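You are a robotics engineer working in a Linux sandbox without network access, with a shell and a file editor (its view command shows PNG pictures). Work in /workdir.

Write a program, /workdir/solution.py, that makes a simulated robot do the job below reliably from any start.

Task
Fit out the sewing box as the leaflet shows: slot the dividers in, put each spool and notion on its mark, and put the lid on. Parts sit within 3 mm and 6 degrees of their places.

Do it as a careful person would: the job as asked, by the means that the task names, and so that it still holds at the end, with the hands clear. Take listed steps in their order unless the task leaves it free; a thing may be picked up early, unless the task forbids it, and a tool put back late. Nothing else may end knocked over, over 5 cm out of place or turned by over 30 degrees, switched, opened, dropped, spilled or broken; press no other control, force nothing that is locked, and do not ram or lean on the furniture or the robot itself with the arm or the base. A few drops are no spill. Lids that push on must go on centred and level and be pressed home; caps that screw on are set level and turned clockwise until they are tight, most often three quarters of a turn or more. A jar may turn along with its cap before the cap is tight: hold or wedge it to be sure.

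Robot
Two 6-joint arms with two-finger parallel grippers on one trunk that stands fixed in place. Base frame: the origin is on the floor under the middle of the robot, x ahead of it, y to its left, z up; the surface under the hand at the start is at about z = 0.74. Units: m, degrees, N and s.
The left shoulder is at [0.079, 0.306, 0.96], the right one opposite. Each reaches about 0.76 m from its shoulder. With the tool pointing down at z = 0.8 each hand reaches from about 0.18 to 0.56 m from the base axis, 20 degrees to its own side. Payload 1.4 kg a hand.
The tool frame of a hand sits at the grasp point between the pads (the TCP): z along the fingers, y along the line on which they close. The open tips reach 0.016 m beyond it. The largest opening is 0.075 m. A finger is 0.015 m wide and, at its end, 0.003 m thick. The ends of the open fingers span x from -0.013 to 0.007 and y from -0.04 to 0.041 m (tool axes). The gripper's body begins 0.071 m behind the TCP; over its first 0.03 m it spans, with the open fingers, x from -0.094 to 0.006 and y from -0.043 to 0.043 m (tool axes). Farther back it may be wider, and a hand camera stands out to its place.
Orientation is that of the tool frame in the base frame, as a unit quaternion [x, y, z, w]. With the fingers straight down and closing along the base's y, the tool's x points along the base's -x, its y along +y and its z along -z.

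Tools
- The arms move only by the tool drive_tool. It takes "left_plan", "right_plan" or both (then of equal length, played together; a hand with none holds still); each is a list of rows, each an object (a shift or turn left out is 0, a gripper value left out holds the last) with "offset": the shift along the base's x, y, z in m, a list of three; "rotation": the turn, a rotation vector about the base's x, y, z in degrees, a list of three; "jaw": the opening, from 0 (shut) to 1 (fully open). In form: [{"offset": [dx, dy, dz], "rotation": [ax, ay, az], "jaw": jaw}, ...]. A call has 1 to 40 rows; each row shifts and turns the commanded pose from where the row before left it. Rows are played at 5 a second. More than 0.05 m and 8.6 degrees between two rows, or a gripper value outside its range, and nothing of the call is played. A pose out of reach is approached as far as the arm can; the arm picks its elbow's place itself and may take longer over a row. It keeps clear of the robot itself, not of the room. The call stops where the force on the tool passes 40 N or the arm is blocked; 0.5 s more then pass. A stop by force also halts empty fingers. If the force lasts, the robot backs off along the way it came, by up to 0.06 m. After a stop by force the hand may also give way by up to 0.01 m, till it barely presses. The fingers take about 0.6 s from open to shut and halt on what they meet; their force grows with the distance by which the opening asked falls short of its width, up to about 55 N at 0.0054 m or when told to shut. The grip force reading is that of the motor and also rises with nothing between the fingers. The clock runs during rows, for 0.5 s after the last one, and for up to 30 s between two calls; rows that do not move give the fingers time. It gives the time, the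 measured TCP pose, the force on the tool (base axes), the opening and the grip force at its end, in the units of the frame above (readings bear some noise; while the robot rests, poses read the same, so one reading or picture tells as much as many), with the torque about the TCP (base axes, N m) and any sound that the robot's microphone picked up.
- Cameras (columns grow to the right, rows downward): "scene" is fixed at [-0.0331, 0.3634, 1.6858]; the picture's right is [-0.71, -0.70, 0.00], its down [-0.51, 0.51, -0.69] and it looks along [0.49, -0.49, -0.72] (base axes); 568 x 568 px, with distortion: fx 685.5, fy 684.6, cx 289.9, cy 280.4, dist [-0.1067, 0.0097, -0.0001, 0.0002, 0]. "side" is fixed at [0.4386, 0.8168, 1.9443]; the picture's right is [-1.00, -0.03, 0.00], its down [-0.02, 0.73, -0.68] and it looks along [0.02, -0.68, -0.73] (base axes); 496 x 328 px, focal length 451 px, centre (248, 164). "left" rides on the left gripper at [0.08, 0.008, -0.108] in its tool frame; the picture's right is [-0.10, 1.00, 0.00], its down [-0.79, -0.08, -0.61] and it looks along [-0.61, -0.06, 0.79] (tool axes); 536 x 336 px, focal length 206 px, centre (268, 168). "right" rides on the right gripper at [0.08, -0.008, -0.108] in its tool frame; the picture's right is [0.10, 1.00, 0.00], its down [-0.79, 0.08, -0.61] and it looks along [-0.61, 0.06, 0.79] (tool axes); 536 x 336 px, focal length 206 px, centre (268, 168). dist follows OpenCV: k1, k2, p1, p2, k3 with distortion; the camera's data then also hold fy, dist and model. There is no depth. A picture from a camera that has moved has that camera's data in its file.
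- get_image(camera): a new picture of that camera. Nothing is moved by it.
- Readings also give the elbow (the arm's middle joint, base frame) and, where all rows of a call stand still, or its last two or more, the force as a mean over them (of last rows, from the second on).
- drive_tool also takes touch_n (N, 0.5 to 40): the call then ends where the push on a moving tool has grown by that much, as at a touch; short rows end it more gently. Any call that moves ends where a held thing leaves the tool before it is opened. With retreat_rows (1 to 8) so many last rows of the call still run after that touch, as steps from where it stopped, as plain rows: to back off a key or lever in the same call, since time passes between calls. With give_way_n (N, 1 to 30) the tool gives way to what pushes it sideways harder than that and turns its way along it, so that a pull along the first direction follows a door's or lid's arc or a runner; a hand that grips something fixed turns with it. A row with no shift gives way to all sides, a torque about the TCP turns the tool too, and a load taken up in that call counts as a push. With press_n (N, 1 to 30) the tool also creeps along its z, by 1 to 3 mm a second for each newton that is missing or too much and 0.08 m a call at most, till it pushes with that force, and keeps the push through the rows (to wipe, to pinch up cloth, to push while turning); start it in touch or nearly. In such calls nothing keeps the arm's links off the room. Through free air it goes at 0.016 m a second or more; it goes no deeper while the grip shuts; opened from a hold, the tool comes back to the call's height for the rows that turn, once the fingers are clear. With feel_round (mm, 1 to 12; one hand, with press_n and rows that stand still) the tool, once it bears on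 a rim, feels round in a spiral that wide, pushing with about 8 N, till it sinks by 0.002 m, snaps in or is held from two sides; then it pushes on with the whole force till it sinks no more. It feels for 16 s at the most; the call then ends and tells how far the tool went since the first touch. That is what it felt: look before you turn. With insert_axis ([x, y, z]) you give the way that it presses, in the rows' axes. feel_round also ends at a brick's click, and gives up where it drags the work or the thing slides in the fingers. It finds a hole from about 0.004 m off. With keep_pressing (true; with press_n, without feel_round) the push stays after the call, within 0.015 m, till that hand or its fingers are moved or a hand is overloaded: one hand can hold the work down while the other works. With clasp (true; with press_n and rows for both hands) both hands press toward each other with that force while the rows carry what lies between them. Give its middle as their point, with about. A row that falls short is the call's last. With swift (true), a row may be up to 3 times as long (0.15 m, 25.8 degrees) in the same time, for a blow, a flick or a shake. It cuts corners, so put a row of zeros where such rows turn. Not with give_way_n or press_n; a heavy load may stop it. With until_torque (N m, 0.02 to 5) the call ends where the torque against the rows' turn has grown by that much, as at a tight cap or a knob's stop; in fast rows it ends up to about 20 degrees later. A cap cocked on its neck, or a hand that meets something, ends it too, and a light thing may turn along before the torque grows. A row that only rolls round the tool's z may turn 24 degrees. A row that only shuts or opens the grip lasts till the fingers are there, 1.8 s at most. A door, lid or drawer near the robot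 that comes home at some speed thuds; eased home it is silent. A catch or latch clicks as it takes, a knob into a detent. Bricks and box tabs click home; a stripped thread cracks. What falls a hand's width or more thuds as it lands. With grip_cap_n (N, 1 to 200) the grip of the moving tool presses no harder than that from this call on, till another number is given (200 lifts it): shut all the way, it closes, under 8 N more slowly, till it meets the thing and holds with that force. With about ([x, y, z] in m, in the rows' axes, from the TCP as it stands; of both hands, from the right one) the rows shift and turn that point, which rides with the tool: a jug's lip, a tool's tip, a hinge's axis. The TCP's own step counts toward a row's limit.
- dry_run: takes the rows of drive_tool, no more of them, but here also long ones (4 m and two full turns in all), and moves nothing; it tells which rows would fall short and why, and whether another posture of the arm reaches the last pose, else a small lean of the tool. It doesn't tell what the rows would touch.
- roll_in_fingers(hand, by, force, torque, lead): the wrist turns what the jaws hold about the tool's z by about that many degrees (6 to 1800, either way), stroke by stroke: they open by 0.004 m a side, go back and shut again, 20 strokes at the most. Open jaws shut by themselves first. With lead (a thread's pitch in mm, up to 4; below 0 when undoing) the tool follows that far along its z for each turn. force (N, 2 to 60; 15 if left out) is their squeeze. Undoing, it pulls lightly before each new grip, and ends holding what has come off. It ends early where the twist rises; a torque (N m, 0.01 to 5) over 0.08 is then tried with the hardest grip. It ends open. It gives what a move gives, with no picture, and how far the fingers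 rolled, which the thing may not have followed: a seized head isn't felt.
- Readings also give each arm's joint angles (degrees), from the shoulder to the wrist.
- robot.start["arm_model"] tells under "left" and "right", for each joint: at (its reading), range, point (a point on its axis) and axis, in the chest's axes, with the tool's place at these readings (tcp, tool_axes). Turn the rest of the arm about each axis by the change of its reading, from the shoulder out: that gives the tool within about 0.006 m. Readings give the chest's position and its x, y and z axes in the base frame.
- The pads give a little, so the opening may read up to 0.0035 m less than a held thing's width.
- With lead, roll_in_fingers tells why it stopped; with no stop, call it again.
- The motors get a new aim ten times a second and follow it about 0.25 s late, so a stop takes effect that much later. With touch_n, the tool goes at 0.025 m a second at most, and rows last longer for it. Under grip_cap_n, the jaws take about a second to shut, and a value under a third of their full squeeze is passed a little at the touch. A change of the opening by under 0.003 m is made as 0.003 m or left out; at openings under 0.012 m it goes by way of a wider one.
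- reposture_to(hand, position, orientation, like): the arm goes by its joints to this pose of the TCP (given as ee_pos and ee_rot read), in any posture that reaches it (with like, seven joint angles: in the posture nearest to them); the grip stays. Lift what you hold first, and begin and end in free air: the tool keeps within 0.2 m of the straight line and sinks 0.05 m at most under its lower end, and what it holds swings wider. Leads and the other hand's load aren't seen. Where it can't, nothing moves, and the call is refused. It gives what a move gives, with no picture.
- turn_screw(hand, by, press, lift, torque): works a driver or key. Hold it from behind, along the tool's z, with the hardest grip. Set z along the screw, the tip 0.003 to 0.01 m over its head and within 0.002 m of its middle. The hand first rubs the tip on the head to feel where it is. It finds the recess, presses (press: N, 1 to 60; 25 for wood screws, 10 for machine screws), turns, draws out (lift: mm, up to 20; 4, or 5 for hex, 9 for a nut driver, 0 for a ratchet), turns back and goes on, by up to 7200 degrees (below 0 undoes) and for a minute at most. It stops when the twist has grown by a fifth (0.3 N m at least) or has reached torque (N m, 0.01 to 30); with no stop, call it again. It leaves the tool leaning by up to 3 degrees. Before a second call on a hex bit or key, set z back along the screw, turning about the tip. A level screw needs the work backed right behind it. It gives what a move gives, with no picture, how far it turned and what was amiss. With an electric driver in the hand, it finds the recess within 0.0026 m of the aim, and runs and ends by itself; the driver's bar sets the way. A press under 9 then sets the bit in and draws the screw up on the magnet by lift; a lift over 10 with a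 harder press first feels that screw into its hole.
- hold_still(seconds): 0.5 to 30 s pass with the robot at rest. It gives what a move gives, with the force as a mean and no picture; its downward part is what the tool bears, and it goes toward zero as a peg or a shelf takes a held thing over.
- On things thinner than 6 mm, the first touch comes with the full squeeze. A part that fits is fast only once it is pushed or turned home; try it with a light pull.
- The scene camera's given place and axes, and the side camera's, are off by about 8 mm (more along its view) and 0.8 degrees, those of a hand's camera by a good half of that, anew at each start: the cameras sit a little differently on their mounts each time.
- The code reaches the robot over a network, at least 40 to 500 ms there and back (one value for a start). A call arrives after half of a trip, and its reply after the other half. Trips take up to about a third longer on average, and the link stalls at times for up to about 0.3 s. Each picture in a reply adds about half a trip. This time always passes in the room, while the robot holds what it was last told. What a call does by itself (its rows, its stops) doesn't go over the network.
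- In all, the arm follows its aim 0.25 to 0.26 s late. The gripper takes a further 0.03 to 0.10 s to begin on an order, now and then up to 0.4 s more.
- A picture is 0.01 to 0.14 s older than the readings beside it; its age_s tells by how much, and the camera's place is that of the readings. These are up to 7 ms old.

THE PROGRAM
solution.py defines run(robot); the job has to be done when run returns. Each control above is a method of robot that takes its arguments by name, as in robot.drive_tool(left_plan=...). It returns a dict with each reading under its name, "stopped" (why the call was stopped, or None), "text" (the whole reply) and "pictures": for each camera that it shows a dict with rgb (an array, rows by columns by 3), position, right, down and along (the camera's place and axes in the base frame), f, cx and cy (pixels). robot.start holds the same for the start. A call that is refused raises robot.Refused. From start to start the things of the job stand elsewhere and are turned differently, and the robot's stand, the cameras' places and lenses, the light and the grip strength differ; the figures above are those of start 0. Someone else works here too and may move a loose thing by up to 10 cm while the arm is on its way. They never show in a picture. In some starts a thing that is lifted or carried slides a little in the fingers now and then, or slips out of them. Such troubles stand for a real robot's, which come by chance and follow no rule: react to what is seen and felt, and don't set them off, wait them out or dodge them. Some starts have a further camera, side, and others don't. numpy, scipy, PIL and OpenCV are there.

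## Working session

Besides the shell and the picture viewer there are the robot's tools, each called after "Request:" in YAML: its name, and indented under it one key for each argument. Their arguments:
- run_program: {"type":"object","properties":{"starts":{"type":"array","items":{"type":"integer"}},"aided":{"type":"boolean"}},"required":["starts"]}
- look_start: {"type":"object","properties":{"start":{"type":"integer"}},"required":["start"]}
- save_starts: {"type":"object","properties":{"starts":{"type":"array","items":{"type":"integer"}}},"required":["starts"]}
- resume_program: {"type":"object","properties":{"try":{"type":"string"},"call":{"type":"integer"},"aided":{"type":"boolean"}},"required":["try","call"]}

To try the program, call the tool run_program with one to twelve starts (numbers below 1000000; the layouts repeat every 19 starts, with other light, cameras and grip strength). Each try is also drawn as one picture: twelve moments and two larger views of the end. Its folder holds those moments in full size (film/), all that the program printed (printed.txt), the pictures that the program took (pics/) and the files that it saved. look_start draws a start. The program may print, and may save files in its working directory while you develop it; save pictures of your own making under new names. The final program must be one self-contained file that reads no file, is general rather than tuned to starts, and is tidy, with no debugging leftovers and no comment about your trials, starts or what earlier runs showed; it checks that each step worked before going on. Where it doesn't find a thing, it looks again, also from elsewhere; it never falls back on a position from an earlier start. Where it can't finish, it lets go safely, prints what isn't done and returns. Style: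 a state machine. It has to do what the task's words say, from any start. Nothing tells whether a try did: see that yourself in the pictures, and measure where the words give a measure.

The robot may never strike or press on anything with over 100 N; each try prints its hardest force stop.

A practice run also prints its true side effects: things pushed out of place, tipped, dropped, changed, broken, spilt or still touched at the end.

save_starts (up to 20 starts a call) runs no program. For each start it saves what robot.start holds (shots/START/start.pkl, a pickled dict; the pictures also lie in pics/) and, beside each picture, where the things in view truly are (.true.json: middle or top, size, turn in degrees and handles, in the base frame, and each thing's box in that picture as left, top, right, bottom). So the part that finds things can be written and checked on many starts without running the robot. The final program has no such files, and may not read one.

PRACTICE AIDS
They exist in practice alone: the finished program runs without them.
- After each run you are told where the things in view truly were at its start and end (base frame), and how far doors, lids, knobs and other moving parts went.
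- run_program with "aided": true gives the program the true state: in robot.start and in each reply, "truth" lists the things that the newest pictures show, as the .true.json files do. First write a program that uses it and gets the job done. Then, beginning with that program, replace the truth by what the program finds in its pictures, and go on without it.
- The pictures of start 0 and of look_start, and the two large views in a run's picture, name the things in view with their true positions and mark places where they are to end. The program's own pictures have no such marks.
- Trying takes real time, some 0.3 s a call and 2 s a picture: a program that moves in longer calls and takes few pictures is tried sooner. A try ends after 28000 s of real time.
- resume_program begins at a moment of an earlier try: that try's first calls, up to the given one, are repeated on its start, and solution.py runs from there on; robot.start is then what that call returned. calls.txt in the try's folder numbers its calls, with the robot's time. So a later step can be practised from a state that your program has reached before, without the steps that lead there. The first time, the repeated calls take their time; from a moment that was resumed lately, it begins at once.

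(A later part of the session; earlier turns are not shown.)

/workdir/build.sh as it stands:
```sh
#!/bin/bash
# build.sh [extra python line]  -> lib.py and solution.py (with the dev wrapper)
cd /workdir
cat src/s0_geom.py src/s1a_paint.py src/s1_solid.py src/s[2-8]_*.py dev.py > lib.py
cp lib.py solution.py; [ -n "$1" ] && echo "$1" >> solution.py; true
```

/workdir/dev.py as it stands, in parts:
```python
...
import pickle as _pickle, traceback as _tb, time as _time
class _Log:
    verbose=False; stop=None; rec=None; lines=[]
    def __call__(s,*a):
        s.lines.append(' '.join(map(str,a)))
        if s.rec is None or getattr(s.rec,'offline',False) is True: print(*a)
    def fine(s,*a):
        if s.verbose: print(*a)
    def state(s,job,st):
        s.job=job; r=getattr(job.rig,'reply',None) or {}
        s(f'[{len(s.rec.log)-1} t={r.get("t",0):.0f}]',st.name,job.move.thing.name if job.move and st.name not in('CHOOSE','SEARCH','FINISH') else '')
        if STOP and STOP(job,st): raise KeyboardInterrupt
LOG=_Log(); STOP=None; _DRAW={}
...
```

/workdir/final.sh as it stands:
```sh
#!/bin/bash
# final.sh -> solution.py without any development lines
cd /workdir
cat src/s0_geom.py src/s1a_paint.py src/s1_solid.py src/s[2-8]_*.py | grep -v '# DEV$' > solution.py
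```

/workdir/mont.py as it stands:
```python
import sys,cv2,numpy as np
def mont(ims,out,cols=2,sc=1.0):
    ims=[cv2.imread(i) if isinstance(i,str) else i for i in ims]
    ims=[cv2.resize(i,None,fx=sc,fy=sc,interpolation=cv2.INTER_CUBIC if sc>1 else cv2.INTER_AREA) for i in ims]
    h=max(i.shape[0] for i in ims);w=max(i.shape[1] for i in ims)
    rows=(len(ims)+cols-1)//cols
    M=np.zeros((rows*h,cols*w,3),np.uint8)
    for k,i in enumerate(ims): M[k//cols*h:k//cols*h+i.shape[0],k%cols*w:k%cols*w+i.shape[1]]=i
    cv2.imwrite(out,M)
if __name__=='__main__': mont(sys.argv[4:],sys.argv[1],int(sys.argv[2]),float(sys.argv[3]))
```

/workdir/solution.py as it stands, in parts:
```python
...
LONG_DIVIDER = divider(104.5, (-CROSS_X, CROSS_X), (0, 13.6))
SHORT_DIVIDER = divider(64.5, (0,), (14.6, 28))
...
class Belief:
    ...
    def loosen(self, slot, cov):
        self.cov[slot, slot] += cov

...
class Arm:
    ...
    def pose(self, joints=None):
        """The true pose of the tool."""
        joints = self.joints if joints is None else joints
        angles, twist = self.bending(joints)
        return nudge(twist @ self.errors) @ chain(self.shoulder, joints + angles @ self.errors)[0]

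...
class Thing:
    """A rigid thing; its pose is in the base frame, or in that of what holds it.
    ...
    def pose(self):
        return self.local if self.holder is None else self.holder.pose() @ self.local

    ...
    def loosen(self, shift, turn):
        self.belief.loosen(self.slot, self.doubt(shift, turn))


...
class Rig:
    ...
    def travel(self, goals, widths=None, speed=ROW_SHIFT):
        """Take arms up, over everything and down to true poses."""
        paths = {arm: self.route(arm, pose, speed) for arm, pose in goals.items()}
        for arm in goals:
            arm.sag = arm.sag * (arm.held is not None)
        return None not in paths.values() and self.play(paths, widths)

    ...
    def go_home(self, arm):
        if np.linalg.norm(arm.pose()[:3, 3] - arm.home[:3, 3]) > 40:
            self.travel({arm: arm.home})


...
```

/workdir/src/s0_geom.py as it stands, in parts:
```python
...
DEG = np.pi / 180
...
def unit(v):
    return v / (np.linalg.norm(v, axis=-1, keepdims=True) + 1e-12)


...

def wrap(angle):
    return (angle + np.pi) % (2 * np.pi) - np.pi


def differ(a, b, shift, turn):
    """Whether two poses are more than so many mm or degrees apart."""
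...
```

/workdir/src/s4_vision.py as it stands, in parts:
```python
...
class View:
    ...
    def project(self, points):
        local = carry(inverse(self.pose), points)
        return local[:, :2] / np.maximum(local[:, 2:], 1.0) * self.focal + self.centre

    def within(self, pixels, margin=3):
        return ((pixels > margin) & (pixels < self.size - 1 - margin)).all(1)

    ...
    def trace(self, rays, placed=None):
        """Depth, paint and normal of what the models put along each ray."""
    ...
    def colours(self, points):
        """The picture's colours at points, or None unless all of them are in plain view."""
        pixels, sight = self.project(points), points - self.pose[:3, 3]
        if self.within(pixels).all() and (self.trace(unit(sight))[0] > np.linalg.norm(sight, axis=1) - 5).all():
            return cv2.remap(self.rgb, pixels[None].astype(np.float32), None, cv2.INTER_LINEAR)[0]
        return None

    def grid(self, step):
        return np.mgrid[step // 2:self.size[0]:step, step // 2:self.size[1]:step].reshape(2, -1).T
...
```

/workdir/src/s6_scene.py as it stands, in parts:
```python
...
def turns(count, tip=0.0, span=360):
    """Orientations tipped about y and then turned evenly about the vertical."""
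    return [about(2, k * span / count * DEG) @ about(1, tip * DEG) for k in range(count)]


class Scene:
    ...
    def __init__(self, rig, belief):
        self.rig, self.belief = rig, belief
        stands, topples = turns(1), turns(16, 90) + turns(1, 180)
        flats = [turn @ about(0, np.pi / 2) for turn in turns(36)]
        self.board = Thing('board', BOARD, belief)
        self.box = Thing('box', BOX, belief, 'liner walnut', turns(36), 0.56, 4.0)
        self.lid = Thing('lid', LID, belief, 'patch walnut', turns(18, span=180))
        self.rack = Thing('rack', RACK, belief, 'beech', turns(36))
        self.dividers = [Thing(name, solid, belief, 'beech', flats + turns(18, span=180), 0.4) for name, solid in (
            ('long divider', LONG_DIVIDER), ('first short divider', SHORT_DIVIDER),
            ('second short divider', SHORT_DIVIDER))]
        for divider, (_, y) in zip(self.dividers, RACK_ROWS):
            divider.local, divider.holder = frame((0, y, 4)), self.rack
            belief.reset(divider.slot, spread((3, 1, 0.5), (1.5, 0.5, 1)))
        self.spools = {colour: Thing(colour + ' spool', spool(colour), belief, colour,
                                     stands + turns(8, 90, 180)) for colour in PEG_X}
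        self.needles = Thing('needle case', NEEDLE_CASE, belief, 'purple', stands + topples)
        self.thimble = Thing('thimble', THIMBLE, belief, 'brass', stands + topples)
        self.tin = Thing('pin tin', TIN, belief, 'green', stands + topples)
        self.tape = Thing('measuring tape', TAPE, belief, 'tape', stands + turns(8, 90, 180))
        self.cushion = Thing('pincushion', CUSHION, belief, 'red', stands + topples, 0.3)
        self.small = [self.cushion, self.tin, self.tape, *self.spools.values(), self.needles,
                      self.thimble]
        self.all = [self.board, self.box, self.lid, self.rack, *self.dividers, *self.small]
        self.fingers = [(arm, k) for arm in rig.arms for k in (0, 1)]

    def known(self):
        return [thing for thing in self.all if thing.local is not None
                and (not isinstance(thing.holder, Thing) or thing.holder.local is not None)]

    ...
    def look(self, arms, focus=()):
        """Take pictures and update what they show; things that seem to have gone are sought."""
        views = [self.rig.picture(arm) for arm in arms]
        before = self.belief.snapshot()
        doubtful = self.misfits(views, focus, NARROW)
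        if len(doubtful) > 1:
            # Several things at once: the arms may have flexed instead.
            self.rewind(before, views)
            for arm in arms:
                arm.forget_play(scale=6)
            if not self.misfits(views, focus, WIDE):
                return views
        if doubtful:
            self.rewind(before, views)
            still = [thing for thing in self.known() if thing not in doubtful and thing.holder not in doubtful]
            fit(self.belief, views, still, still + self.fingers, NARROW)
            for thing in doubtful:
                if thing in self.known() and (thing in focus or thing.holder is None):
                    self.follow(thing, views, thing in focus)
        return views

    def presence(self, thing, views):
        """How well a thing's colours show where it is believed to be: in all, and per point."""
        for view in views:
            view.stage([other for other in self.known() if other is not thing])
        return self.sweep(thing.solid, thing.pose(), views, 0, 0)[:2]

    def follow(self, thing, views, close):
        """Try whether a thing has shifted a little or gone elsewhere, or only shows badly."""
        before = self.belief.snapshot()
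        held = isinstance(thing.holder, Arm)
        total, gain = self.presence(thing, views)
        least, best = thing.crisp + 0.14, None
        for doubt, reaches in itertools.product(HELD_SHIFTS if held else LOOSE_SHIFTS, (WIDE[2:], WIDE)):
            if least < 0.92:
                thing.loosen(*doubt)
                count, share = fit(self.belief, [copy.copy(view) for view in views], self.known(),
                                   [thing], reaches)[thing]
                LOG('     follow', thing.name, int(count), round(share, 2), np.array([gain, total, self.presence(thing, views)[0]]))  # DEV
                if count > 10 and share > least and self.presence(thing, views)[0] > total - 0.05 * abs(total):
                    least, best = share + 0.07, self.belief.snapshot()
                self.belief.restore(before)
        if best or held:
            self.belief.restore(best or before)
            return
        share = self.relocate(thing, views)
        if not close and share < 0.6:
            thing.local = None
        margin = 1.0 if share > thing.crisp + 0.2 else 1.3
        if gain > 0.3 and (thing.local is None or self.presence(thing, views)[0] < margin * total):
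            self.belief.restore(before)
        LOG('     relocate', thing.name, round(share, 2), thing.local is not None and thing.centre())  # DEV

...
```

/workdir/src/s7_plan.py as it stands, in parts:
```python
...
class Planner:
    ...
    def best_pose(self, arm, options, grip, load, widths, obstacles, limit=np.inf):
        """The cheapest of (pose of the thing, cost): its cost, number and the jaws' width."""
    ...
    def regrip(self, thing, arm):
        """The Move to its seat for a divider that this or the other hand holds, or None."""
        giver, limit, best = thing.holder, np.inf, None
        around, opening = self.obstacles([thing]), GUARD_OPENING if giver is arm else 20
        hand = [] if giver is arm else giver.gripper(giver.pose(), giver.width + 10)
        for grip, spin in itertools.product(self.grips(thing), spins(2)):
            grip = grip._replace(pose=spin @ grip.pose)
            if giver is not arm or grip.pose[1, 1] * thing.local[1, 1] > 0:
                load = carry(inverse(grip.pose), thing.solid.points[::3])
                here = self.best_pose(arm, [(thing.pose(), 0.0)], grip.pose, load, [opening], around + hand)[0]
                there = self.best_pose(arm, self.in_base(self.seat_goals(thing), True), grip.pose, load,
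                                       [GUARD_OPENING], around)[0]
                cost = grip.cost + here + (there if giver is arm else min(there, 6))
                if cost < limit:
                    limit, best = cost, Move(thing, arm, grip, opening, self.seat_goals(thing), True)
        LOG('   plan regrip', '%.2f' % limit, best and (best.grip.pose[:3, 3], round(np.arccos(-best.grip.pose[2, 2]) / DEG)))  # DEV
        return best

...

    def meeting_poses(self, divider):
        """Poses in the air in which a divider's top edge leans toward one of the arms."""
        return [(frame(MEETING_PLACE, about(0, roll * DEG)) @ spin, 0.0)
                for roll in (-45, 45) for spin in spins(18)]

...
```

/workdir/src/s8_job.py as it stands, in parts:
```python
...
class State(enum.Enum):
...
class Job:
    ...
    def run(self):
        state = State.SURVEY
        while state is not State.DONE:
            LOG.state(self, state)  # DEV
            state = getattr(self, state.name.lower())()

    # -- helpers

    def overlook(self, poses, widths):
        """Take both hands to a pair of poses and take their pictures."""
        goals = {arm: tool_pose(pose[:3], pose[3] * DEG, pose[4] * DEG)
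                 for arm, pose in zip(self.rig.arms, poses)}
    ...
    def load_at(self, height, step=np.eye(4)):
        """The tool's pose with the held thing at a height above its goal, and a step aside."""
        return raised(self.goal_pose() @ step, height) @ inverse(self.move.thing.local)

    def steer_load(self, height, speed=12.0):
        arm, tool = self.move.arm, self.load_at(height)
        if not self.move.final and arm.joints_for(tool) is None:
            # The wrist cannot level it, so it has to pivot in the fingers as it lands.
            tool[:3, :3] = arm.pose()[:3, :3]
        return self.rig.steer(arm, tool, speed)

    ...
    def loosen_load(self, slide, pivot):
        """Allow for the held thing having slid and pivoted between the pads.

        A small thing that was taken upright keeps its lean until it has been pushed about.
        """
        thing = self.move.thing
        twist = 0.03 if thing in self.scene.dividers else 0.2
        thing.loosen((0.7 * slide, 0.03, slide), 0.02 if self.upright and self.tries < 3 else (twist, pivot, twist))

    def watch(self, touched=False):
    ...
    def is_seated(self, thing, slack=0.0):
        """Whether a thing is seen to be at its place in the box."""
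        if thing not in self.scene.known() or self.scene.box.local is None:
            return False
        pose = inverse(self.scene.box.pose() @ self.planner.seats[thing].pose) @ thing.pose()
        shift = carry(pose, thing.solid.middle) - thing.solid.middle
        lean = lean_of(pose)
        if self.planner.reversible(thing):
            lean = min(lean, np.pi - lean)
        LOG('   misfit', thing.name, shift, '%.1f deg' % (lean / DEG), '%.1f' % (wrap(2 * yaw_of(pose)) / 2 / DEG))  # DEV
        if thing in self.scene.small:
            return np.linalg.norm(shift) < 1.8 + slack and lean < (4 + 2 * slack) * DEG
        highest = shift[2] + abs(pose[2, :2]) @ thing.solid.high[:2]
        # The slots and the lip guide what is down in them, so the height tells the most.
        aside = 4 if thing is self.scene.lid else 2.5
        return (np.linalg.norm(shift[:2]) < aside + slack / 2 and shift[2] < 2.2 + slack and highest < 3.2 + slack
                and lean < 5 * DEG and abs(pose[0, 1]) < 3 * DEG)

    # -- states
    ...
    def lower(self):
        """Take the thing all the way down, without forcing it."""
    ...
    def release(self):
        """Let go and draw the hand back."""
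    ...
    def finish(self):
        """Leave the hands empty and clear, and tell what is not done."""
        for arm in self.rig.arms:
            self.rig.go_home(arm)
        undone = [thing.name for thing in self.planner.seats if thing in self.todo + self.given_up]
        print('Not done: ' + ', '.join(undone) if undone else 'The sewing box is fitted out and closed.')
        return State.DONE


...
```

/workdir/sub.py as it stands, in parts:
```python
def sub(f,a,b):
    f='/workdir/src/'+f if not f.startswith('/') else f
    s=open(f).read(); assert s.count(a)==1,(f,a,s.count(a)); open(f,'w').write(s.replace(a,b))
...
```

```bash
cd /workdir && export OMP_NUM_THREADS=1 OPENBLAS_NUM_THREADS=1 && python - <<'EOF'
from sub import *
sub('s0_geom.py','''def wrap(angle):
    return (angle + np.pi) % (2 * np.pi) - np.pi


''','')
sub('/workdir/dev.py',"class _Log:","def wrap(angle): return (angle + np.pi) % (2 * np.pi) - np.pi\nclass _Log:")
sub('s7_plan.py',"def meeting_poses(self, divider):","def meeting_poses(self, _):")
sub('s4_vision.py',"""        pixels, sight = self.project(points), points - self.pose[:3, 3]
        if self.within(pixels).all() and (self.trace(unit(sight))[0] > np.linalg.norm(sight, axis=1) - 5).all():
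            return cv2.remap(self.rgb, pixels[None].astype(np.float32), None, cv2.INTER_LINEAR)[0]
        return None
""","""        pixels, sight = self.project(points), points - self.pose[:3, 3]
        hidden = self.trace(unit(sight))[0] < np.linalg.norm(sight, axis=1) - 5
        if hidden.any() or not self.within(pixels).all():
            return None
        return cv2.remap(self.rgb, pixels[None].astype(np.float32), None, cv2.INTER_LINEAR)[0]
""")
sub('s6_scene.py',"""        self.dividers = [Thing(name, solid, belief, 'beech', flats + turns(18, span=180), 0.4) for name, solid in (
            ('long divider', LONG_DIVIDER), ('first short divider', SHORT_DIVIDER),
            ('second short divider', SHORT_DIVIDER))]
""","""        slats = {'long': LONG_DIVIDER, 'first short': SHORT_DIVIDER, 'second short': SHORT_DIVIDER}
        self.dividers = [Thing(name + ' divider', solid, belief, 'beech', flats + turns(18, span=180), 0.4)
                         for name, solid in slats.items()]
""")
sub('s6_scene.py',"""            still = [thing for thing in self.known() if thing not in doubtful and thing.holder not in doubtful]
""","""            still = [thing for thing in self.known()
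                     if thing not in doubtful and thing.holder not in doubtful]
""")
sub('s6_scene.py',"""                if count > 10 and share > least and self.presence(thing, views)[0] > total - 0.05 * abs(total):
""","""                if count > 10 and share > least \\
                        and self.presence(thing, views)[0] > total - 0.05 * abs(total):
""")
sub('s7_plan.py',"""                here = self.best_pose(arm, [(thing.pose(), 0.0)], grip.pose, load, [opening], around + hand)[0]
""","""                here = self.best_pose(arm, [(thing.pose(), 0.0)], grip.pose, load,
                                      [opening], around + hand)[0]
""")
sub('s8_job.py',"""        thing.loosen((0.7 * slide, 0.03, slide), 0.02 if self.upright and self.tries < 3 else (twist, pivot, twist))
""","""        turn = 0.02 if self.upright and self.tries < 3 else (twist, pivot, twist)
        thing.loosen((0.7 * slide, 0.03, slide), turn)
""")
sub('s8_job.py',"""        return (np.linalg.norm(shift[:2]) < aside + slack / 2 and shift[2] < 2.2 + slack and highest < 3.2 + slack
                and lean < 5 * DEG and abs(pose[0, 1]) < 3 * DEG)
""","""        return (np.linalg.norm(shift[:2]) < aside + slack / 2 and shift[2] < 2.2 + slack
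                and highest < 3.2 + slack and lean < 5 * DEG and abs(pose[0, 1]) < 3 * DEG)
""")
sub('s8_job.py',"""            state = getattr(self, state.name.lower())()
""","""            try:
                state = getattr(self, state.name.lower())()
            except Exception as fault:
                LOG(_tb.format_exc())  # DEV
                print(f'The step {state.name} could not be carried out: {fault!r}')
                state = State.DONE if state is State.FINISH else State.FINISH
""")
sub('s8_job.py','''        """Leave the hands empty and clear, and tell what is not done."""
        for arm in self.rig.arms:
            self.rig.go_home(arm)
        undone = [thing.name for thing in self.planner.seats if thing in self.todo + self.given_up]
        print('Not done: ' + ', '.join(undone) if undone else 'The sewing box is fitted out and closed.')
        return State.DONE
''','''        """Tell what is not done, put back anything that is still held, and clear the hands."""
        undone = [thing.name for thing in self.planner.seats if thing in self.todo + self.given_up]
        print('Not done: ' + ', '.join(undone) if undone else 'The sewing box is fitted out and closed.')
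        if self.move is not None and self.move.arm.held is not None:
            self.move, self.goal = self.move._replace(final=False), self.origin
            self.rig.travel({self.move.arm: self.load_at(30)}, speed=25)
            self.steer_load(0, 8)
            self.release()
        for arm in self.rig.arms:
            self.rig.go_home(arm)
        return State.DONE
''')
EOF
./build.sh && python t_plan.py 2 13 && ./final.sh && awk 'length>110' solution.py | wc -l; grep -n "LOG\|DEV\|open(\|pickle\|truth" solution.py; python -c "import solution"; wc solution.py; grep -n "#" solution.py | grep -v "# ---\|# -- " | cut -c1-150
```

```text
2 14 3s first sho l F2.1
13 16 6s teal spoo l 1.6,1.8 | yellow sp l 1.5 | lid r (591,-580 h-75 t51)(332,-4 h120 t51)F2.0
0
192:LOG_TO_TONE = np.array([[1 / 3, 1, 0], [1 / 3, -1, -1], [1 / 3, 0, 1]])
193:TONE_TO_LOG = np.linalg.inv(LOG_TO_TONE)
197:    return np.log(rgb + 10.0) @ LOG_TO_TONE
768:        logs = tones @ TONE_TO_LOG
801:        change = (tones[1] - tones[0]) @ TONE_TO_LOG
  2314  13971 115501 solution.py
166:# A tone is log brightness, log red/green and log blue/green.  Each paint has
167:# its tone facing up, its tone facing sideways, and the deviations of both.
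480:    # Offsets (6), sag (4), play (6), shoulder's place (3) and lean (2), lengths (3).
495:        # The offsets turn the tool but leave its place right in the middle of its range.
635:# How much darker or lighter than expected one side of an edge may be, and the trust in that.
893:# How far each joint trails its command once it slides.
1036:# The ways in which a thing may have shifted, as deviations of its place and of its turn.
1206:            # These two look much the same when turned end for end.
1238:            # Several things at once: the arms may have flexed instead.
1323:# A way to hold a thing: the tool's pose in its frame, the width between the pads, a cost.
1325:# A thing's place in the box, how far above it the thing begins to enter, how
1326:# exactly (x, y) it must then be lined up, and the grip force it can take.
1328:# One move of a thing: `goals` are poses with costs, in the box's frame for a final move.
1330:# What is kept free beyond the models of the fingertips, the knuckles, the hand and its camera.
1368:        # Height and diameter at which the round things are held.
1477:        # Whoever hands it over must have its top edge on the side of the other arm.
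1578:            # Pale wood shows best on the green board.
1748:# Pairs of poses (x, y, z, heading, tilt), left and right, that overlook the workplace.
1816:            # The wrist cannot level it, so it has to pivot in the fingers as it lands.
1951:        # The slots and the lip guide what is down in them, so the height tells the most.
2294:        # A divider is seen end on from here, so it is left to a search from all sides.
```

```bash
cd /workdir && ls runs/019_start44 runs/019_start44/film; ls runs/019_start44/pics | head -8; ls runs/019_start44/pics | wc -l; head -5 runs/019_start44/calls.txt; cat runs/019_start44/printed.txt; f=$(ls runs/019_start44/pics/*.json | tail -1); cat $f; df -h /workdir | tail -1; du -sh runs
```

```text
runs/019_start44:
calls.txt
draw.pkl
film
film.png
log.txt
pics
printed.txt
rec.pkl
solution.py

runs/019_start44/film:
00_0s.png
01_71s.png
02_94s.png
03_147s.png
04_214s.png
05_278s.png
06_399s.png
07_508s.png
08_706s.png
09_973s.png
10_1081s.png
11_1212s.png
000_left.json
000_left.png
000_right.json
000_right.png
000_scene.json
000_scene.png
000_side.json
000_side.png
480
1 5.7 s drive_tool
2 5.7 s get_image
3 5.8 s get_image
4 9.7 s drive_tool
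5 9.7 s get_image
The sewing box is fitted out and closed.
{"position": [0.5359, 0.1641, 0.8569], "right": [0.923, -0.3491, 0.1616], "down": [-0.1927, -0.056, 0.9797], "along": [-0.333, -0.9354, -0.119], "f": 206.4, "cx": 268.0, "cy": 168.0, "age_s": 0.107}/dev/vda        252G  8.3G   73G  11% /
4.8G	runs
```

Request:
run_program:
  starts: [200,201,202,203,204,205]

```text
start 200: the program ran to its end; ended at 1023 s after 529 calls; force stops 0; side effects: none; picture: runs/027_start200/film.png
truly, at the start (base frame, m): sewing box middle [0.6, -0.142, 0.766], turned 96.0 degrees; long divider middle [0.588, 0.06, 0.766], turned 0.0 degrees; short divider middle [0.588, 0.102, 0.766], turned 0.0 degrees; short divider middle [0.588, 0.144, 0.766], turned 0.0 degrees; teal wooden spool middle [0.458, -0.017, 0.77], turned -104.0 degrees; blue wooden spool middle [0.26, 0.011, 0.762], turned 84.0 degrees; pink wooden spool middle [0.447, 0.043, 0.77], turned 136.0 degrees; yellow wooden spool middle [0.338, -0.204, 0.762], turned 133.0 degrees; brass thimble middle [0.402, -0.311, 0.76], turned 140.0 degrees; needle case middle [0.451, -0.22, 0.771], turned 25.0 degrees; red pincushion middle [0.403, 0.205, 0.769], turned -76.0 degrees; rolled measuring tape middle [0.386, -0.042, 0.755], turned -131.0 degrees; safety pin tin middle [0.491, -0.309, 0.769], turned 171.0 degrees; sewing box lid middle [0.596, -0.509, 0.776], turned 82.0 degrees; green project board middle [0.548, -0.128, 0.744], turned -90.0 degrees; caddy middle [0.46, 0.656, 0.771], turned -90.0 degrees
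truly, at the end (base frame, m): sewing box middle [0.307, 0.0, 0.758], turned 90.0 degrees; long divider middle [0.307, 0.0, 0.76], turned -90.0 degrees; short divider middle [0.306, -0.036, 0.76], turned 0.0 degrees; short divider middle [0.307, 0.035, 0.76], turned 0.0 degrees; teal wooden spool middle [0.272, -0.087, 0.768], turned -159.0 degrees; pink wooden spool middle [0.273, -0.016, 0.768], turned 87.0 degrees; yellow wooden spool middle [0.273, 0.017, 0.768], turned -153.0 degrees; brass thimble middle [0.273, 0.057, 0.758], turned -123.0 degrees; needle case middle [0.274, 0.087, 0.769], turned 81.0 degrees; red pincushion middle [0.341, -0.072, 0.767], turned -60.0 degrees; rolled measuring tape middle [0.34, -0.001, 0.755], turned -107.0 degrees; safety pin tin middle [0.341, 0.071, 0.767], turned -150.0 degrees; sewing box lid middle [0.307, 0.0, 0.794], turned -90.0 degrees; green project board middle [0.548, -0.128, 0.744], turned -90.0 degrees
The sewing box is fitted out and closed.

start 201: the program ran to its end; ended at 1517 s after 746 calls; force stops 0; side effects: none; picture: runs/027_start201/film.png
truly, at the start (base frame, m): sewing box middle [0.628, -0.217, 0.766], turned -95.0 degrees; long divider middle [0.588, 0.06, 0.766], turned 0.0 degrees; short divider middle [0.588, 0.102, 0.766], turned 0.0 degrees; short divider middle [0.588, 0.144, 0.766], turned 0.0 degrees; teal wooden spool middle [0.489, -0.033, 0.77], turned -117.0 degrees; blue wooden spool middle [0.342, -0.044, 0.762], turned -54.0 degrees; pink wooden spool middle [0.465, 0.301, 0.762], turned 97.0 degrees; yellow wooden spool middle [0.329, -0.12, 0.762], turned 38.0 degrees; brass thimble middle [0.432, 0.131, 0.76], turned -132.0 degrees;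 needle case middle [0.343, -0.23, 0.763], turned 84.0 degrees; red pincushion middle [0.415, 0.039, 0.769], turned -171.0 degrees; rolled measuring tape middle [0.473, -0.172, 0.757], turned -123.0 degrees; safety pin tin middle [0.431, -0.336, 0.769], turned -105.0 degrees; sewing box lid middle [0.627, -0.492, 0.775], turned 15.0 degrees; green project board middle [0.548, -0.128, 0.744], turned -90.0 degrees; caddy middle [0.46, 0.656, 0.771], turned -90.0 degrees
truly, at the end (base frame, m): sewing box middle [0.29, 0.028, 0.758], turned 88.0 degrees; long divider middle [0.29, 0.028, 0.76], turned -92.0 degrees; short divider middle [0.289, -0.008, 0.76], turned -2.0 degrees; short divider middle [0.292, 0.063, 0.76], turned -2.0 degrees; teal wooden spool middle [0.252, -0.059, 0.768], turned -65.0 degrees; blue wooden spool middle [0.254, -0.027, 0.768], turned 15.0 degrees; yellow wooden spool middle [0.257, 0.045, 0.768], turned 86.0 degrees; needle case middle [0.26, 0.115, 0.769], turned 148.0 degrees; red pincushion middle [0.32, -0.046, 0.767], turned -138.0 degrees; rolled measuring tape middle [0.323, 0.026, 0.755], turned -150.0 degrees; safety pin tin middle [0.327, 0.098, 0.767], turned -61.0 degrees; sewing box lid middle [0.29, 0.028, 0.794], turned 88.0 degrees; caddy middle [0.46, 0.656, 0.771], turned -90.0 degrees; green project board middle [0.548, -0.128, 0.744], turned -90.0 degrees
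The sewing box is fitted out and closed.

start 202: the program ran to its end; ended at 1111 s after 567 calls; force stops 0; side effects: none; picture: runs/027_start202/film.png
truly, at the start (base frame, m): sewing box middle [0.583, -0.142, 0.766], turned 81.0 degrees; long divider middle [0.588, 0.16, 0.766], turned 0.0 degrees; short divider middle [0.588, 0.202, 0.766], turned 0.0 degrees; short divider middle [0.588, 0.244, 0.766], turned 0.0 degrees; teal wooden spool middle [0.4, -0.114, 0.77], turned -1.0 degrees; blue wooden spool middle [0.488, 0.035, 0.77], turned 0.0 degrees; pink wooden spool middle [0.361, 0.217, 0.754], turned 88.0 degrees; yellow wooden spool middle [0.445, -0.061, 0.77], turned 25.0 degrees; brass thimble middle [0.332, -0.002, 0.752], turned 120.0 degrees; needle case middle [0.35, -0.181, 0.763], turned -112.0 degrees; red pincushion middle [0.457, 0.353, 0.769], turned 31.0 degrees; rolled measuring tape middle [0.282, -0.104, 0.749], turned 121.0 degrees; safety pin tin middle [0.333, 0.115, 0.761], turned 169.0 degrees; sewing box lid middle [0.543, -0.399, 0.776], turned 7.0 degrees; divider holder middle [0.588, 0.202, 0.754], turned -90.0 degrees; green project board middle [0.548, -0.028, 0.744], turned -90.0 degrees
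truly, at the end (base frame, m): sewing box middle [0.308, 0.062, 0.758], turned 90.0 degrees; long divider middle [0.308, 0.062, 0.76], turned -90.0 degrees; short divider middle [0.308, 0.026, 0.76], turned 0.0 degrees; short divider middle [0.308, 0.098, 0.76], turned 0.0 degrees; teal wooden spool middle [0.275, -0.025, 0.768], turned 57.0 degrees; blue wooden spool middle [0.274, 0.007, 0.768], turned -62.0 degrees; pink wooden spool middle [0.274, 0.046, 0.768], turned 84.0 degrees; yellow wooden spool middle [0.273, 0.078, 0.768], turned 87.0 degrees; needle case middle [0.273, 0.148, 0.769], turned -68.0 degrees; red pincushion middle [0.343, -0.01, 0.767], turned 21.0 degrees; rolled measuring tape middle [0.341, 0.062, 0.755], turned -170.0 degrees; safety pin tin middle [0.341, 0.134, 0.767], turned 178.0 degrees; sewing box lid middle [0.308, 0.062, 0.794], turned 90.0 degrees; divider holder middle [0.588, 0.202, 0.754], turned -90.0 degrees
The sewing box is fitted out and closed.

start 203: the program ran to its end; ended at 1059 s after 555 calls; force stops 0; side effects: none; picture: runs/027_start203/film.png
truly, at the start (base frame, m): sewing box middle [0.64, -0.299, 0.766], turned 91.0 degrees; long divider middle [0.638, -0.04, 0.766], turned 0.0 degrees; short divider middle [0.638, 0.002, 0.766], turned 0.0 degrees; short divider middle [0.638, 0.044, 0.766], turned 0.0 degrees; teal wooden spool middle [0.402, -0.004, 0.754], turned -83.0 degrees; blue wooden spool middle [0.341, -0.177, 0.762], turned 143.0 degrees; pink wooden spool middle [0.467, 0.078, 0.77], turned -132.0 degrees; yellow wooden spool middle [0.542, 0.2, 0.754], turned -8.0 degrees; brass thimble middle [0.397, -0.169, 0.752], turned 68.0 degrees; needle case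 middle [0.413, -0.329, 0.763], turned 53.0 degrees; red pincushion middle [0.514, -0.107, 0.769], turned 128.0 degrees; rolled measuring tape middle [0.416, -0.244, 0.749], turned 78.0 degrees; safety pin tin middle [0.449, -0.456, 0.769], turned 2.0 degrees; sewing box lid middle [0.592, -0.585, 0.776], turned -105.0 degrees; caddy middle [0.51, 0.556, 0.771], turned -90.0 degrees; green project board middle [0.598, -0.228, 0.744], turned -90.0 degrees
truly, at the end (base frame, m): sewing box middle [0.331, 0.002, 0.758], turned 89.0 degrees; long divider middle [0.331, 0.002, 0.76], turned 90.0 degrees; short divider middle [0.331, -0.033, 0.76], turned 0.0 degrees; short divider middle [0.331, 0.038, 0.76], turned 0.0 degrees; teal wooden spool middle [0.296, -0.084, 0.768], turned -153.0 degrees; blue wooden spool middle [0.297, -0.053, 0.768], turned -160.0 degrees; pink wooden spool middle [0.297, -0.015, 0.768], turned 176.0 degrees; yellow wooden spool middle [0.297, 0.019, 0.768], turned 170.0 degrees; red pincushion middle [0.364, -0.069, 0.767], turned 107.0 degrees; rolled measuring tape middle [0.364, 0.002, 0.755], turned 62.0 degrees; safety pin tin middle [0.365, 0.073, 0.767], turned 67.0 degrees; sewing box lid middle [0.332, 0.003, 0.794], turned 89.0 degrees; caddy middle [0.51, 0.556, 0.771], turned -90.0 degrees; green project board middle [0.598, -0.228, 0.744], turned -90.0 degrees
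The sewing box is fitted out and closed.

start 204: the program ran to its end; ended at 1240 s after 587 calls; force stops 0; side effects: none; picture: runs/027_start204/film.png
truly, at the start (base frame, m): sewing box middle [0.591, -0.108, 0.766], turned -90.0 degrees; long divider middle [0.59, 0.08, 0.766], turned 0.0 degrees; short divider middle [0.59, 0.122, 0.766], turned 0.0 degrees; short divider middle [0.59, 0.164, 0.766], turned 0.0 degrees; teal wooden spool middle [0.35, -0.178, 0.762], turned 131.0 degrees; blue wooden spool middle [0.468, 0.174, 0.77], turned 151.0 degrees; pink wooden spool middle [0.263, 0.085, 0.762], turned -100.0 degrees; yellow wooden spool middle [0.404, 0.006, 0.77], turned 163.0 degrees; brass thimble middle [0.348, -0.095, 0.752], turned 113.0 degrees; needle case middle [0.488, -0.004, 0.771], turned -173.0 degrees; red pincushion middle [0.381, 0.122, 0.766], turned 102.0 degrees; rolled measuring tape middle [0.291, -0.171, 0.749], turned 87.0 degrees; safety pin tin middle [0.438, -0.225, 0.769], turned -24.0 degrees; sewing box lid middle [0.504, -0.455, 0.776], turned -171.0 degrees; green project board middle [0.551, -0.108, 0.744], turned -90.0 degrees; divider holder middle [0.59, 0.122, 0.754], turned -90.0 degrees
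truly, at the end (base frame, m): sewing box middle [0.305, 0.049, 0.758], turned 90.0 degrees; long divider middle [0.305, 0.049, 0.76], turned -90.0 degrees; short divider middle [0.305, 0.013, 0.76], turned 0.0 degrees; short divider middle [0.305, 0.085, 0.76], turned 0.0 degrees; teal wooden spool middle [0.271, -0.038, 0.768], turned -164.0 degrees; blue wooden spool middle [0.271, -0.005, 0.768], turned 89.0 degrees; pink wooden spool middle [0.271, 0.033, 0.768], turned -120.0 degrees; yellow wooden spool middle [0.271, 0.066, 0.768], turned 133.0 degrees; brass thimble middle [0.271, 0.105, 0.758], turned -157.0 degrees; needle case middle [0.487, -0.004, 0.771], turned -171.0 degrees; red pincushion middle [0.34, -0.023, 0.767], turned -89.0 degrees; rolled measuring tape middle [0.339, 0.048, 0.755], turned 45.0 degrees; safety pin tin middle [0.339, 0.12, 0.767], turned 3.0 degrees; sewing box lid middle [0.504, -0.455, 0.776], turned -171.0 degrees; caddy middle [0.46, 0.656, 0.771], turned -90.0 degrees; green project board middle [0.551, -0.108, 0.744], turned -90.0 degrees
Not done: needle case, lid

start 205: the program ran to its end; ended at 1225 s after 629 calls; force stops 0; side effects: none; picture: runs/027_start205/film.png
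truly, at the start (base frame, m): sewing box middle [0.638, -0.128, 0.766], turned -90.0 degrees; long divider middle [0.638, 0.06, 0.766], turned 0.0 degrees; short divider middle [0.638, 0.102, 0.766], turned 0.0 degrees; short divider middle [0.638, 0.144, 0.766], turned 0.0 degrees; teal wooden spool middle [0.415, -0.28, 0.762], turned 53.0 degrees; blue wooden spool middle [0.5, 0.31, 0.754], turned -172.0 degrees; pink wooden spool middle [0.459, 0.072, 0.77], turned -113.0 degrees; yellow wooden spool middle [0.32, 0.022, 0.762], turned 169.0 degrees; brass thimble middle [0.52, 0.025, 0.76], turned 78.0 degrees; needle case middle [0.391, 0.06, 0.763], turned -131.0 degrees; red pincushion middle [0.49, 0.22, 0.769], turned 36.0 degrees; rolled measuring tape middle [0.433, -0.094, 0.755], turned -115.0 degrees; safety pin tin middle [0.422, -0.025, 0.765], turned -135.0 degrees; sewing box lid middle [0.626, -0.484, 0.776], turned -25.0 degrees; green project board middle [0.598, -0.128, 0.744], turned -90.0 degrees; divider holder middle [0.638, 0.102, 0.754], turned -90.0 degrees
truly, at the end (base frame, m): sewing box middle [0.297, 0.007, 0.758], turned -89.0 degrees; long divider middle [0.298, 0.006, 0.76], turned -89.0 degrees; short divider middle [0.297, 0.042, 0.76], turned 1.0 degrees; short divider middle [0.298, -0.029, 0.76], turned 1.0 degrees; teal wooden spool middle [0.329, 0.094, 0.768], turned 137.0 degrees; blue wooden spool middle [0.33, 0.063, 0.768], turned -144.0 degrees; pink wooden spool middle [0.331, 0.023, 0.768], turned -179.0 degrees; yellow wooden spool middle [0.331, -0.008, 0.768], turned 135.0 degrees; brass thimble middle [0.332, -0.049, 0.758], turned 25.0 degrees; needle case middle [0.334, -0.079, 0.769], turned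 -162.0 degrees; red pincushion middle [0.261, 0.078, 0.767], turned -45.0 degrees; rolled measuring tape middle [0.265, 0.006, 0.755], turned -55.0 degrees; safety pin tin middle [0.266, -0.065, 0.767], turned -158.0 degrees; sewing box lid middle [0.298, 0.007, 0.794], turned 91.0 degrees; caddy middle [0.51, 0.656, 0.771], turned -90.0 degrees
The sewing box is fitted out and closed.
```

```bash
cd /workdir; ls -d runs/027*; for d in runs/027*; do tail -1 $d/calls.txt; done
```

```text
runs/027_start200
runs/027_start201
runs/027_start202
runs/027_start203
runs/027_start204
runs/027_start205
529 1022.6 s drive_tool
746 1517.0 s drive_tool
567 1110.6 s drive_tool
555 1058.7 s drive_tool
587 1240.1 s drive_tool
629 1225.0 s drive_tool
```

```bash
cd /workdir; ls runs/027_start204/pics | wc -l; ls runs/027_start204/pics | grep png | tr '\n' ' ' | sed 's/.png//g' | cut -c1-2500; echo; awk '{print $1,$2,$4}' runs/027_start204/calls.txt | awk '{printf "%s%s ", ($3=="get_image"?"i":"d"), ($1%20==0?"["$1"@"int($2)"]":"")}' | tr -d ' '
```

```text
426
000_left 000_right 000_scene 000_side 002_left 003_right 006_left 007_right 010_left 011_right 014_left 015_right 017_left 019_right 021_left 022_right 029_left 030_right 032_left 033_right 036_left 037_right 040_left 042_right 044_left 045_right 048_left 049_right 052_left 053_right 055_left 056_right 060_left 061_right 063_left 064_right 069_left 073_left 075_left 078_left 084_left 086_left 089_left 096_left 099_right 102_right 104_right 109_right 111_right 113_right 120_right 123_right 125_right 127_right 133_right 137_right 139_right 146_right 150_right 152_right 154_right 159_right 163_right 165_right 172_right 177_left 179_left 181_left 185_left 189_left 190_right 192_left 193_right 199_left 200_right 202_left 203_right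 206_left 207_right 213_left 214_right 219_left 221_left 223_left 230_left 233_left 235_left 243_left 247_left 248_right 253_left 254_right 258_left 259_right 262_left 263_right 266_left 267_right 272_left 273_right 278_left 280_left 282_left 287_left 292_left 293_right 297_left 298_right 300_left 301_right 304_left 305_right 311_left 312_right 315_left 317_left 319_left 326_left 329_left 334_left 337_left 339_left 344_left 349_left 352_left 354_left 356_left 360_left 362_left 367_left 369_left 371_left 376_left 381_left 383_left 385_left 387_left 392_left 394_left 400_left 402_left 406_left 409_left 411_left 415_left 420_left 423_left 427_left 429_left 433_left 435_left 437_left 439_left 443_left 447_left 449_left 454_left 456_left 463_left 465_left 467_left 470_left 474_left 476_left 479_left 481_left 488_left 493_left 497_right 499_right 501_right 508_right 510_right 514_right 516_right 520_right 526_right 528_right 530_right 532_right 538_right 540_right 545_right 547_right 551_right 557_right 559_right 561_right 563_right 568_right 570_right 573_right 575_right 580_right 586_right 588_right 590_right 592_right 597_right 599_right 601_right 603_right 607_right 612_right 616_left 618_left 620_left 625_left 627_left 629_left 631_left 635_left 640_left 

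diidiidiidiidiidiidd[20@66]diidiidiidiidiidiidi[40@106]idiidiidiiddiddididi[60@151]ddddidididddddiddidi[80@193]didddidididddddididi[100@236]diddddiddididddddidd[120@289]idididdddiddididdddd[140@331]idddidididddiddiidii[160@385]ddddiidiiddiiddddiid[180@428]ddidididdddddidididd[200@472]dddddiddiiddddiidddi[220@515]idiiddiiddddiidddidi[240@561]diddddidddiidddiidii[260@609]ddiiddddiiddidididdd[280@647]dddididdddiddididddd[300@681]iddddididididddididd[320@719]ddidididddiddddididi[340@751]diddddididdddididddi[360@784]ddididddiddddididddi[380@825]didddididididddiddid[400@873]iddddididdddddididid[420@909]idddididdididdddddid[440@944]dddiddidididdddddidi[460@986]dddididddiddddididid[480@1025]idddddididdddididddi[500@1059]ddddididididdddididd[520@1104]ididdddiddddidididid[540@1140]dddididididddiddddid[560@1186]didididdddididididdd[580@1223]iddddid
```

View /workdir/runs/027_start204/film.png

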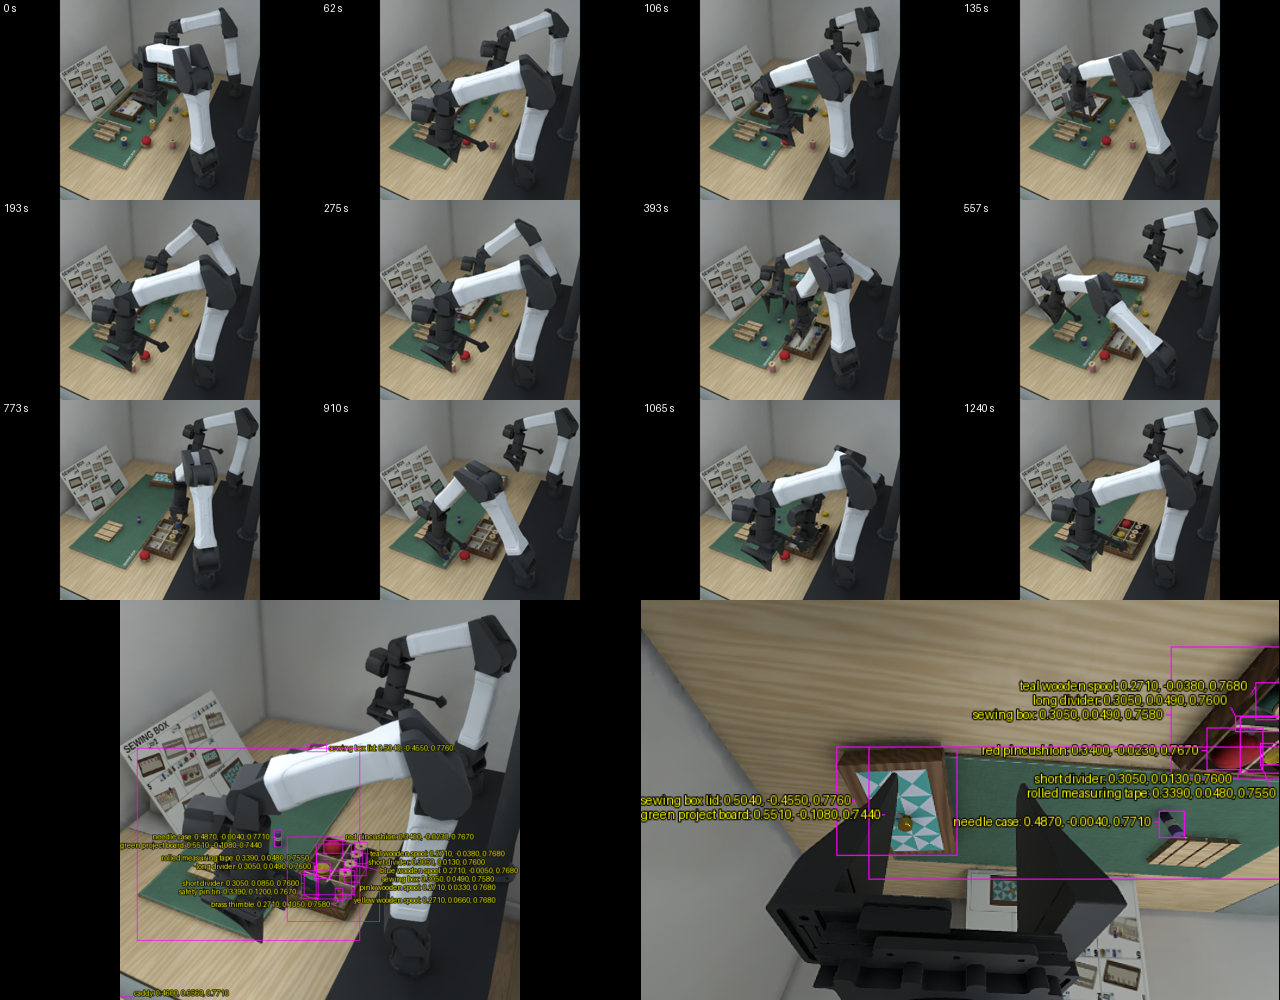

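```bash
cd /workdir && python - <<'EOF'
import cv2,glob,numpy as np
from mont import mont
fs=sorted(glob.glob('runs/027_start204/pics/*.png'))
sel=[f for f in fs if 400<=int(f.split('/')[-1][:3])<=500]
ims=[]
for f in sel:
    im=cv2.imread(f); im=(255*(im/255)**.7).astype(np.uint8); im=cv2.resize(im,None,fx=.6,fy=.6,interpolation=cv2.INTER_AREA); cv2.putText(im,f.split('/')[-1][:-4],(4,14),0,.5,(0,0,255)); ims.append(im)
mont(ims,'v/a.png',5)
EOF
```

```text
(no output)
```

View /workdir/v/a.png

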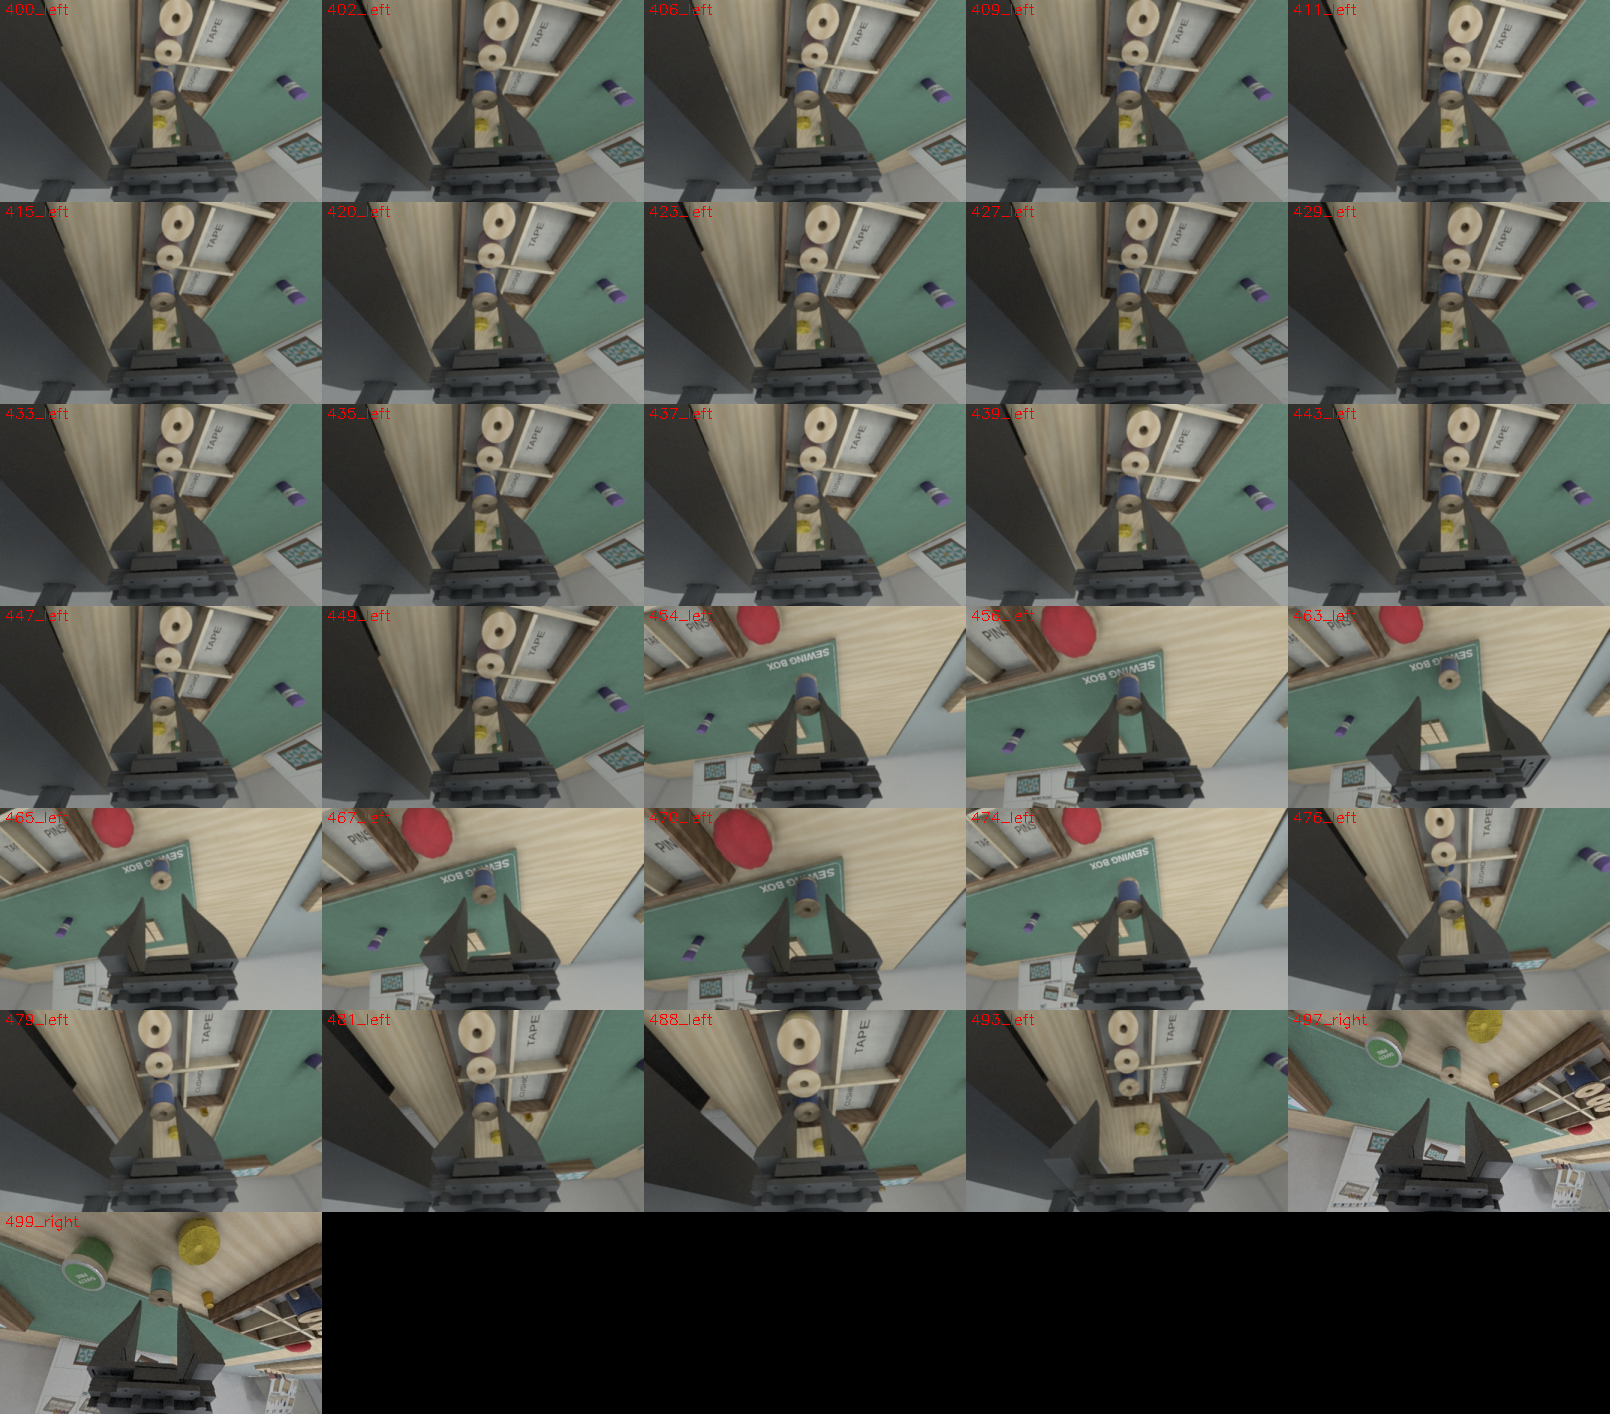

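```bash
cd /workdir && cp solution.py old/final_027.py && ./build.sh "LOG.verbose=True
LOG.fine=LOG.__call__
def STOP(job,st):
    if st is State.CHOOSE: LOG([(t.name,t.local is not None and (t.centre(),round(lean_of(t.pose())/DEG))) for t in job.scene.all])
    return st is State.APPROACH"
```

```text
(no output)
```

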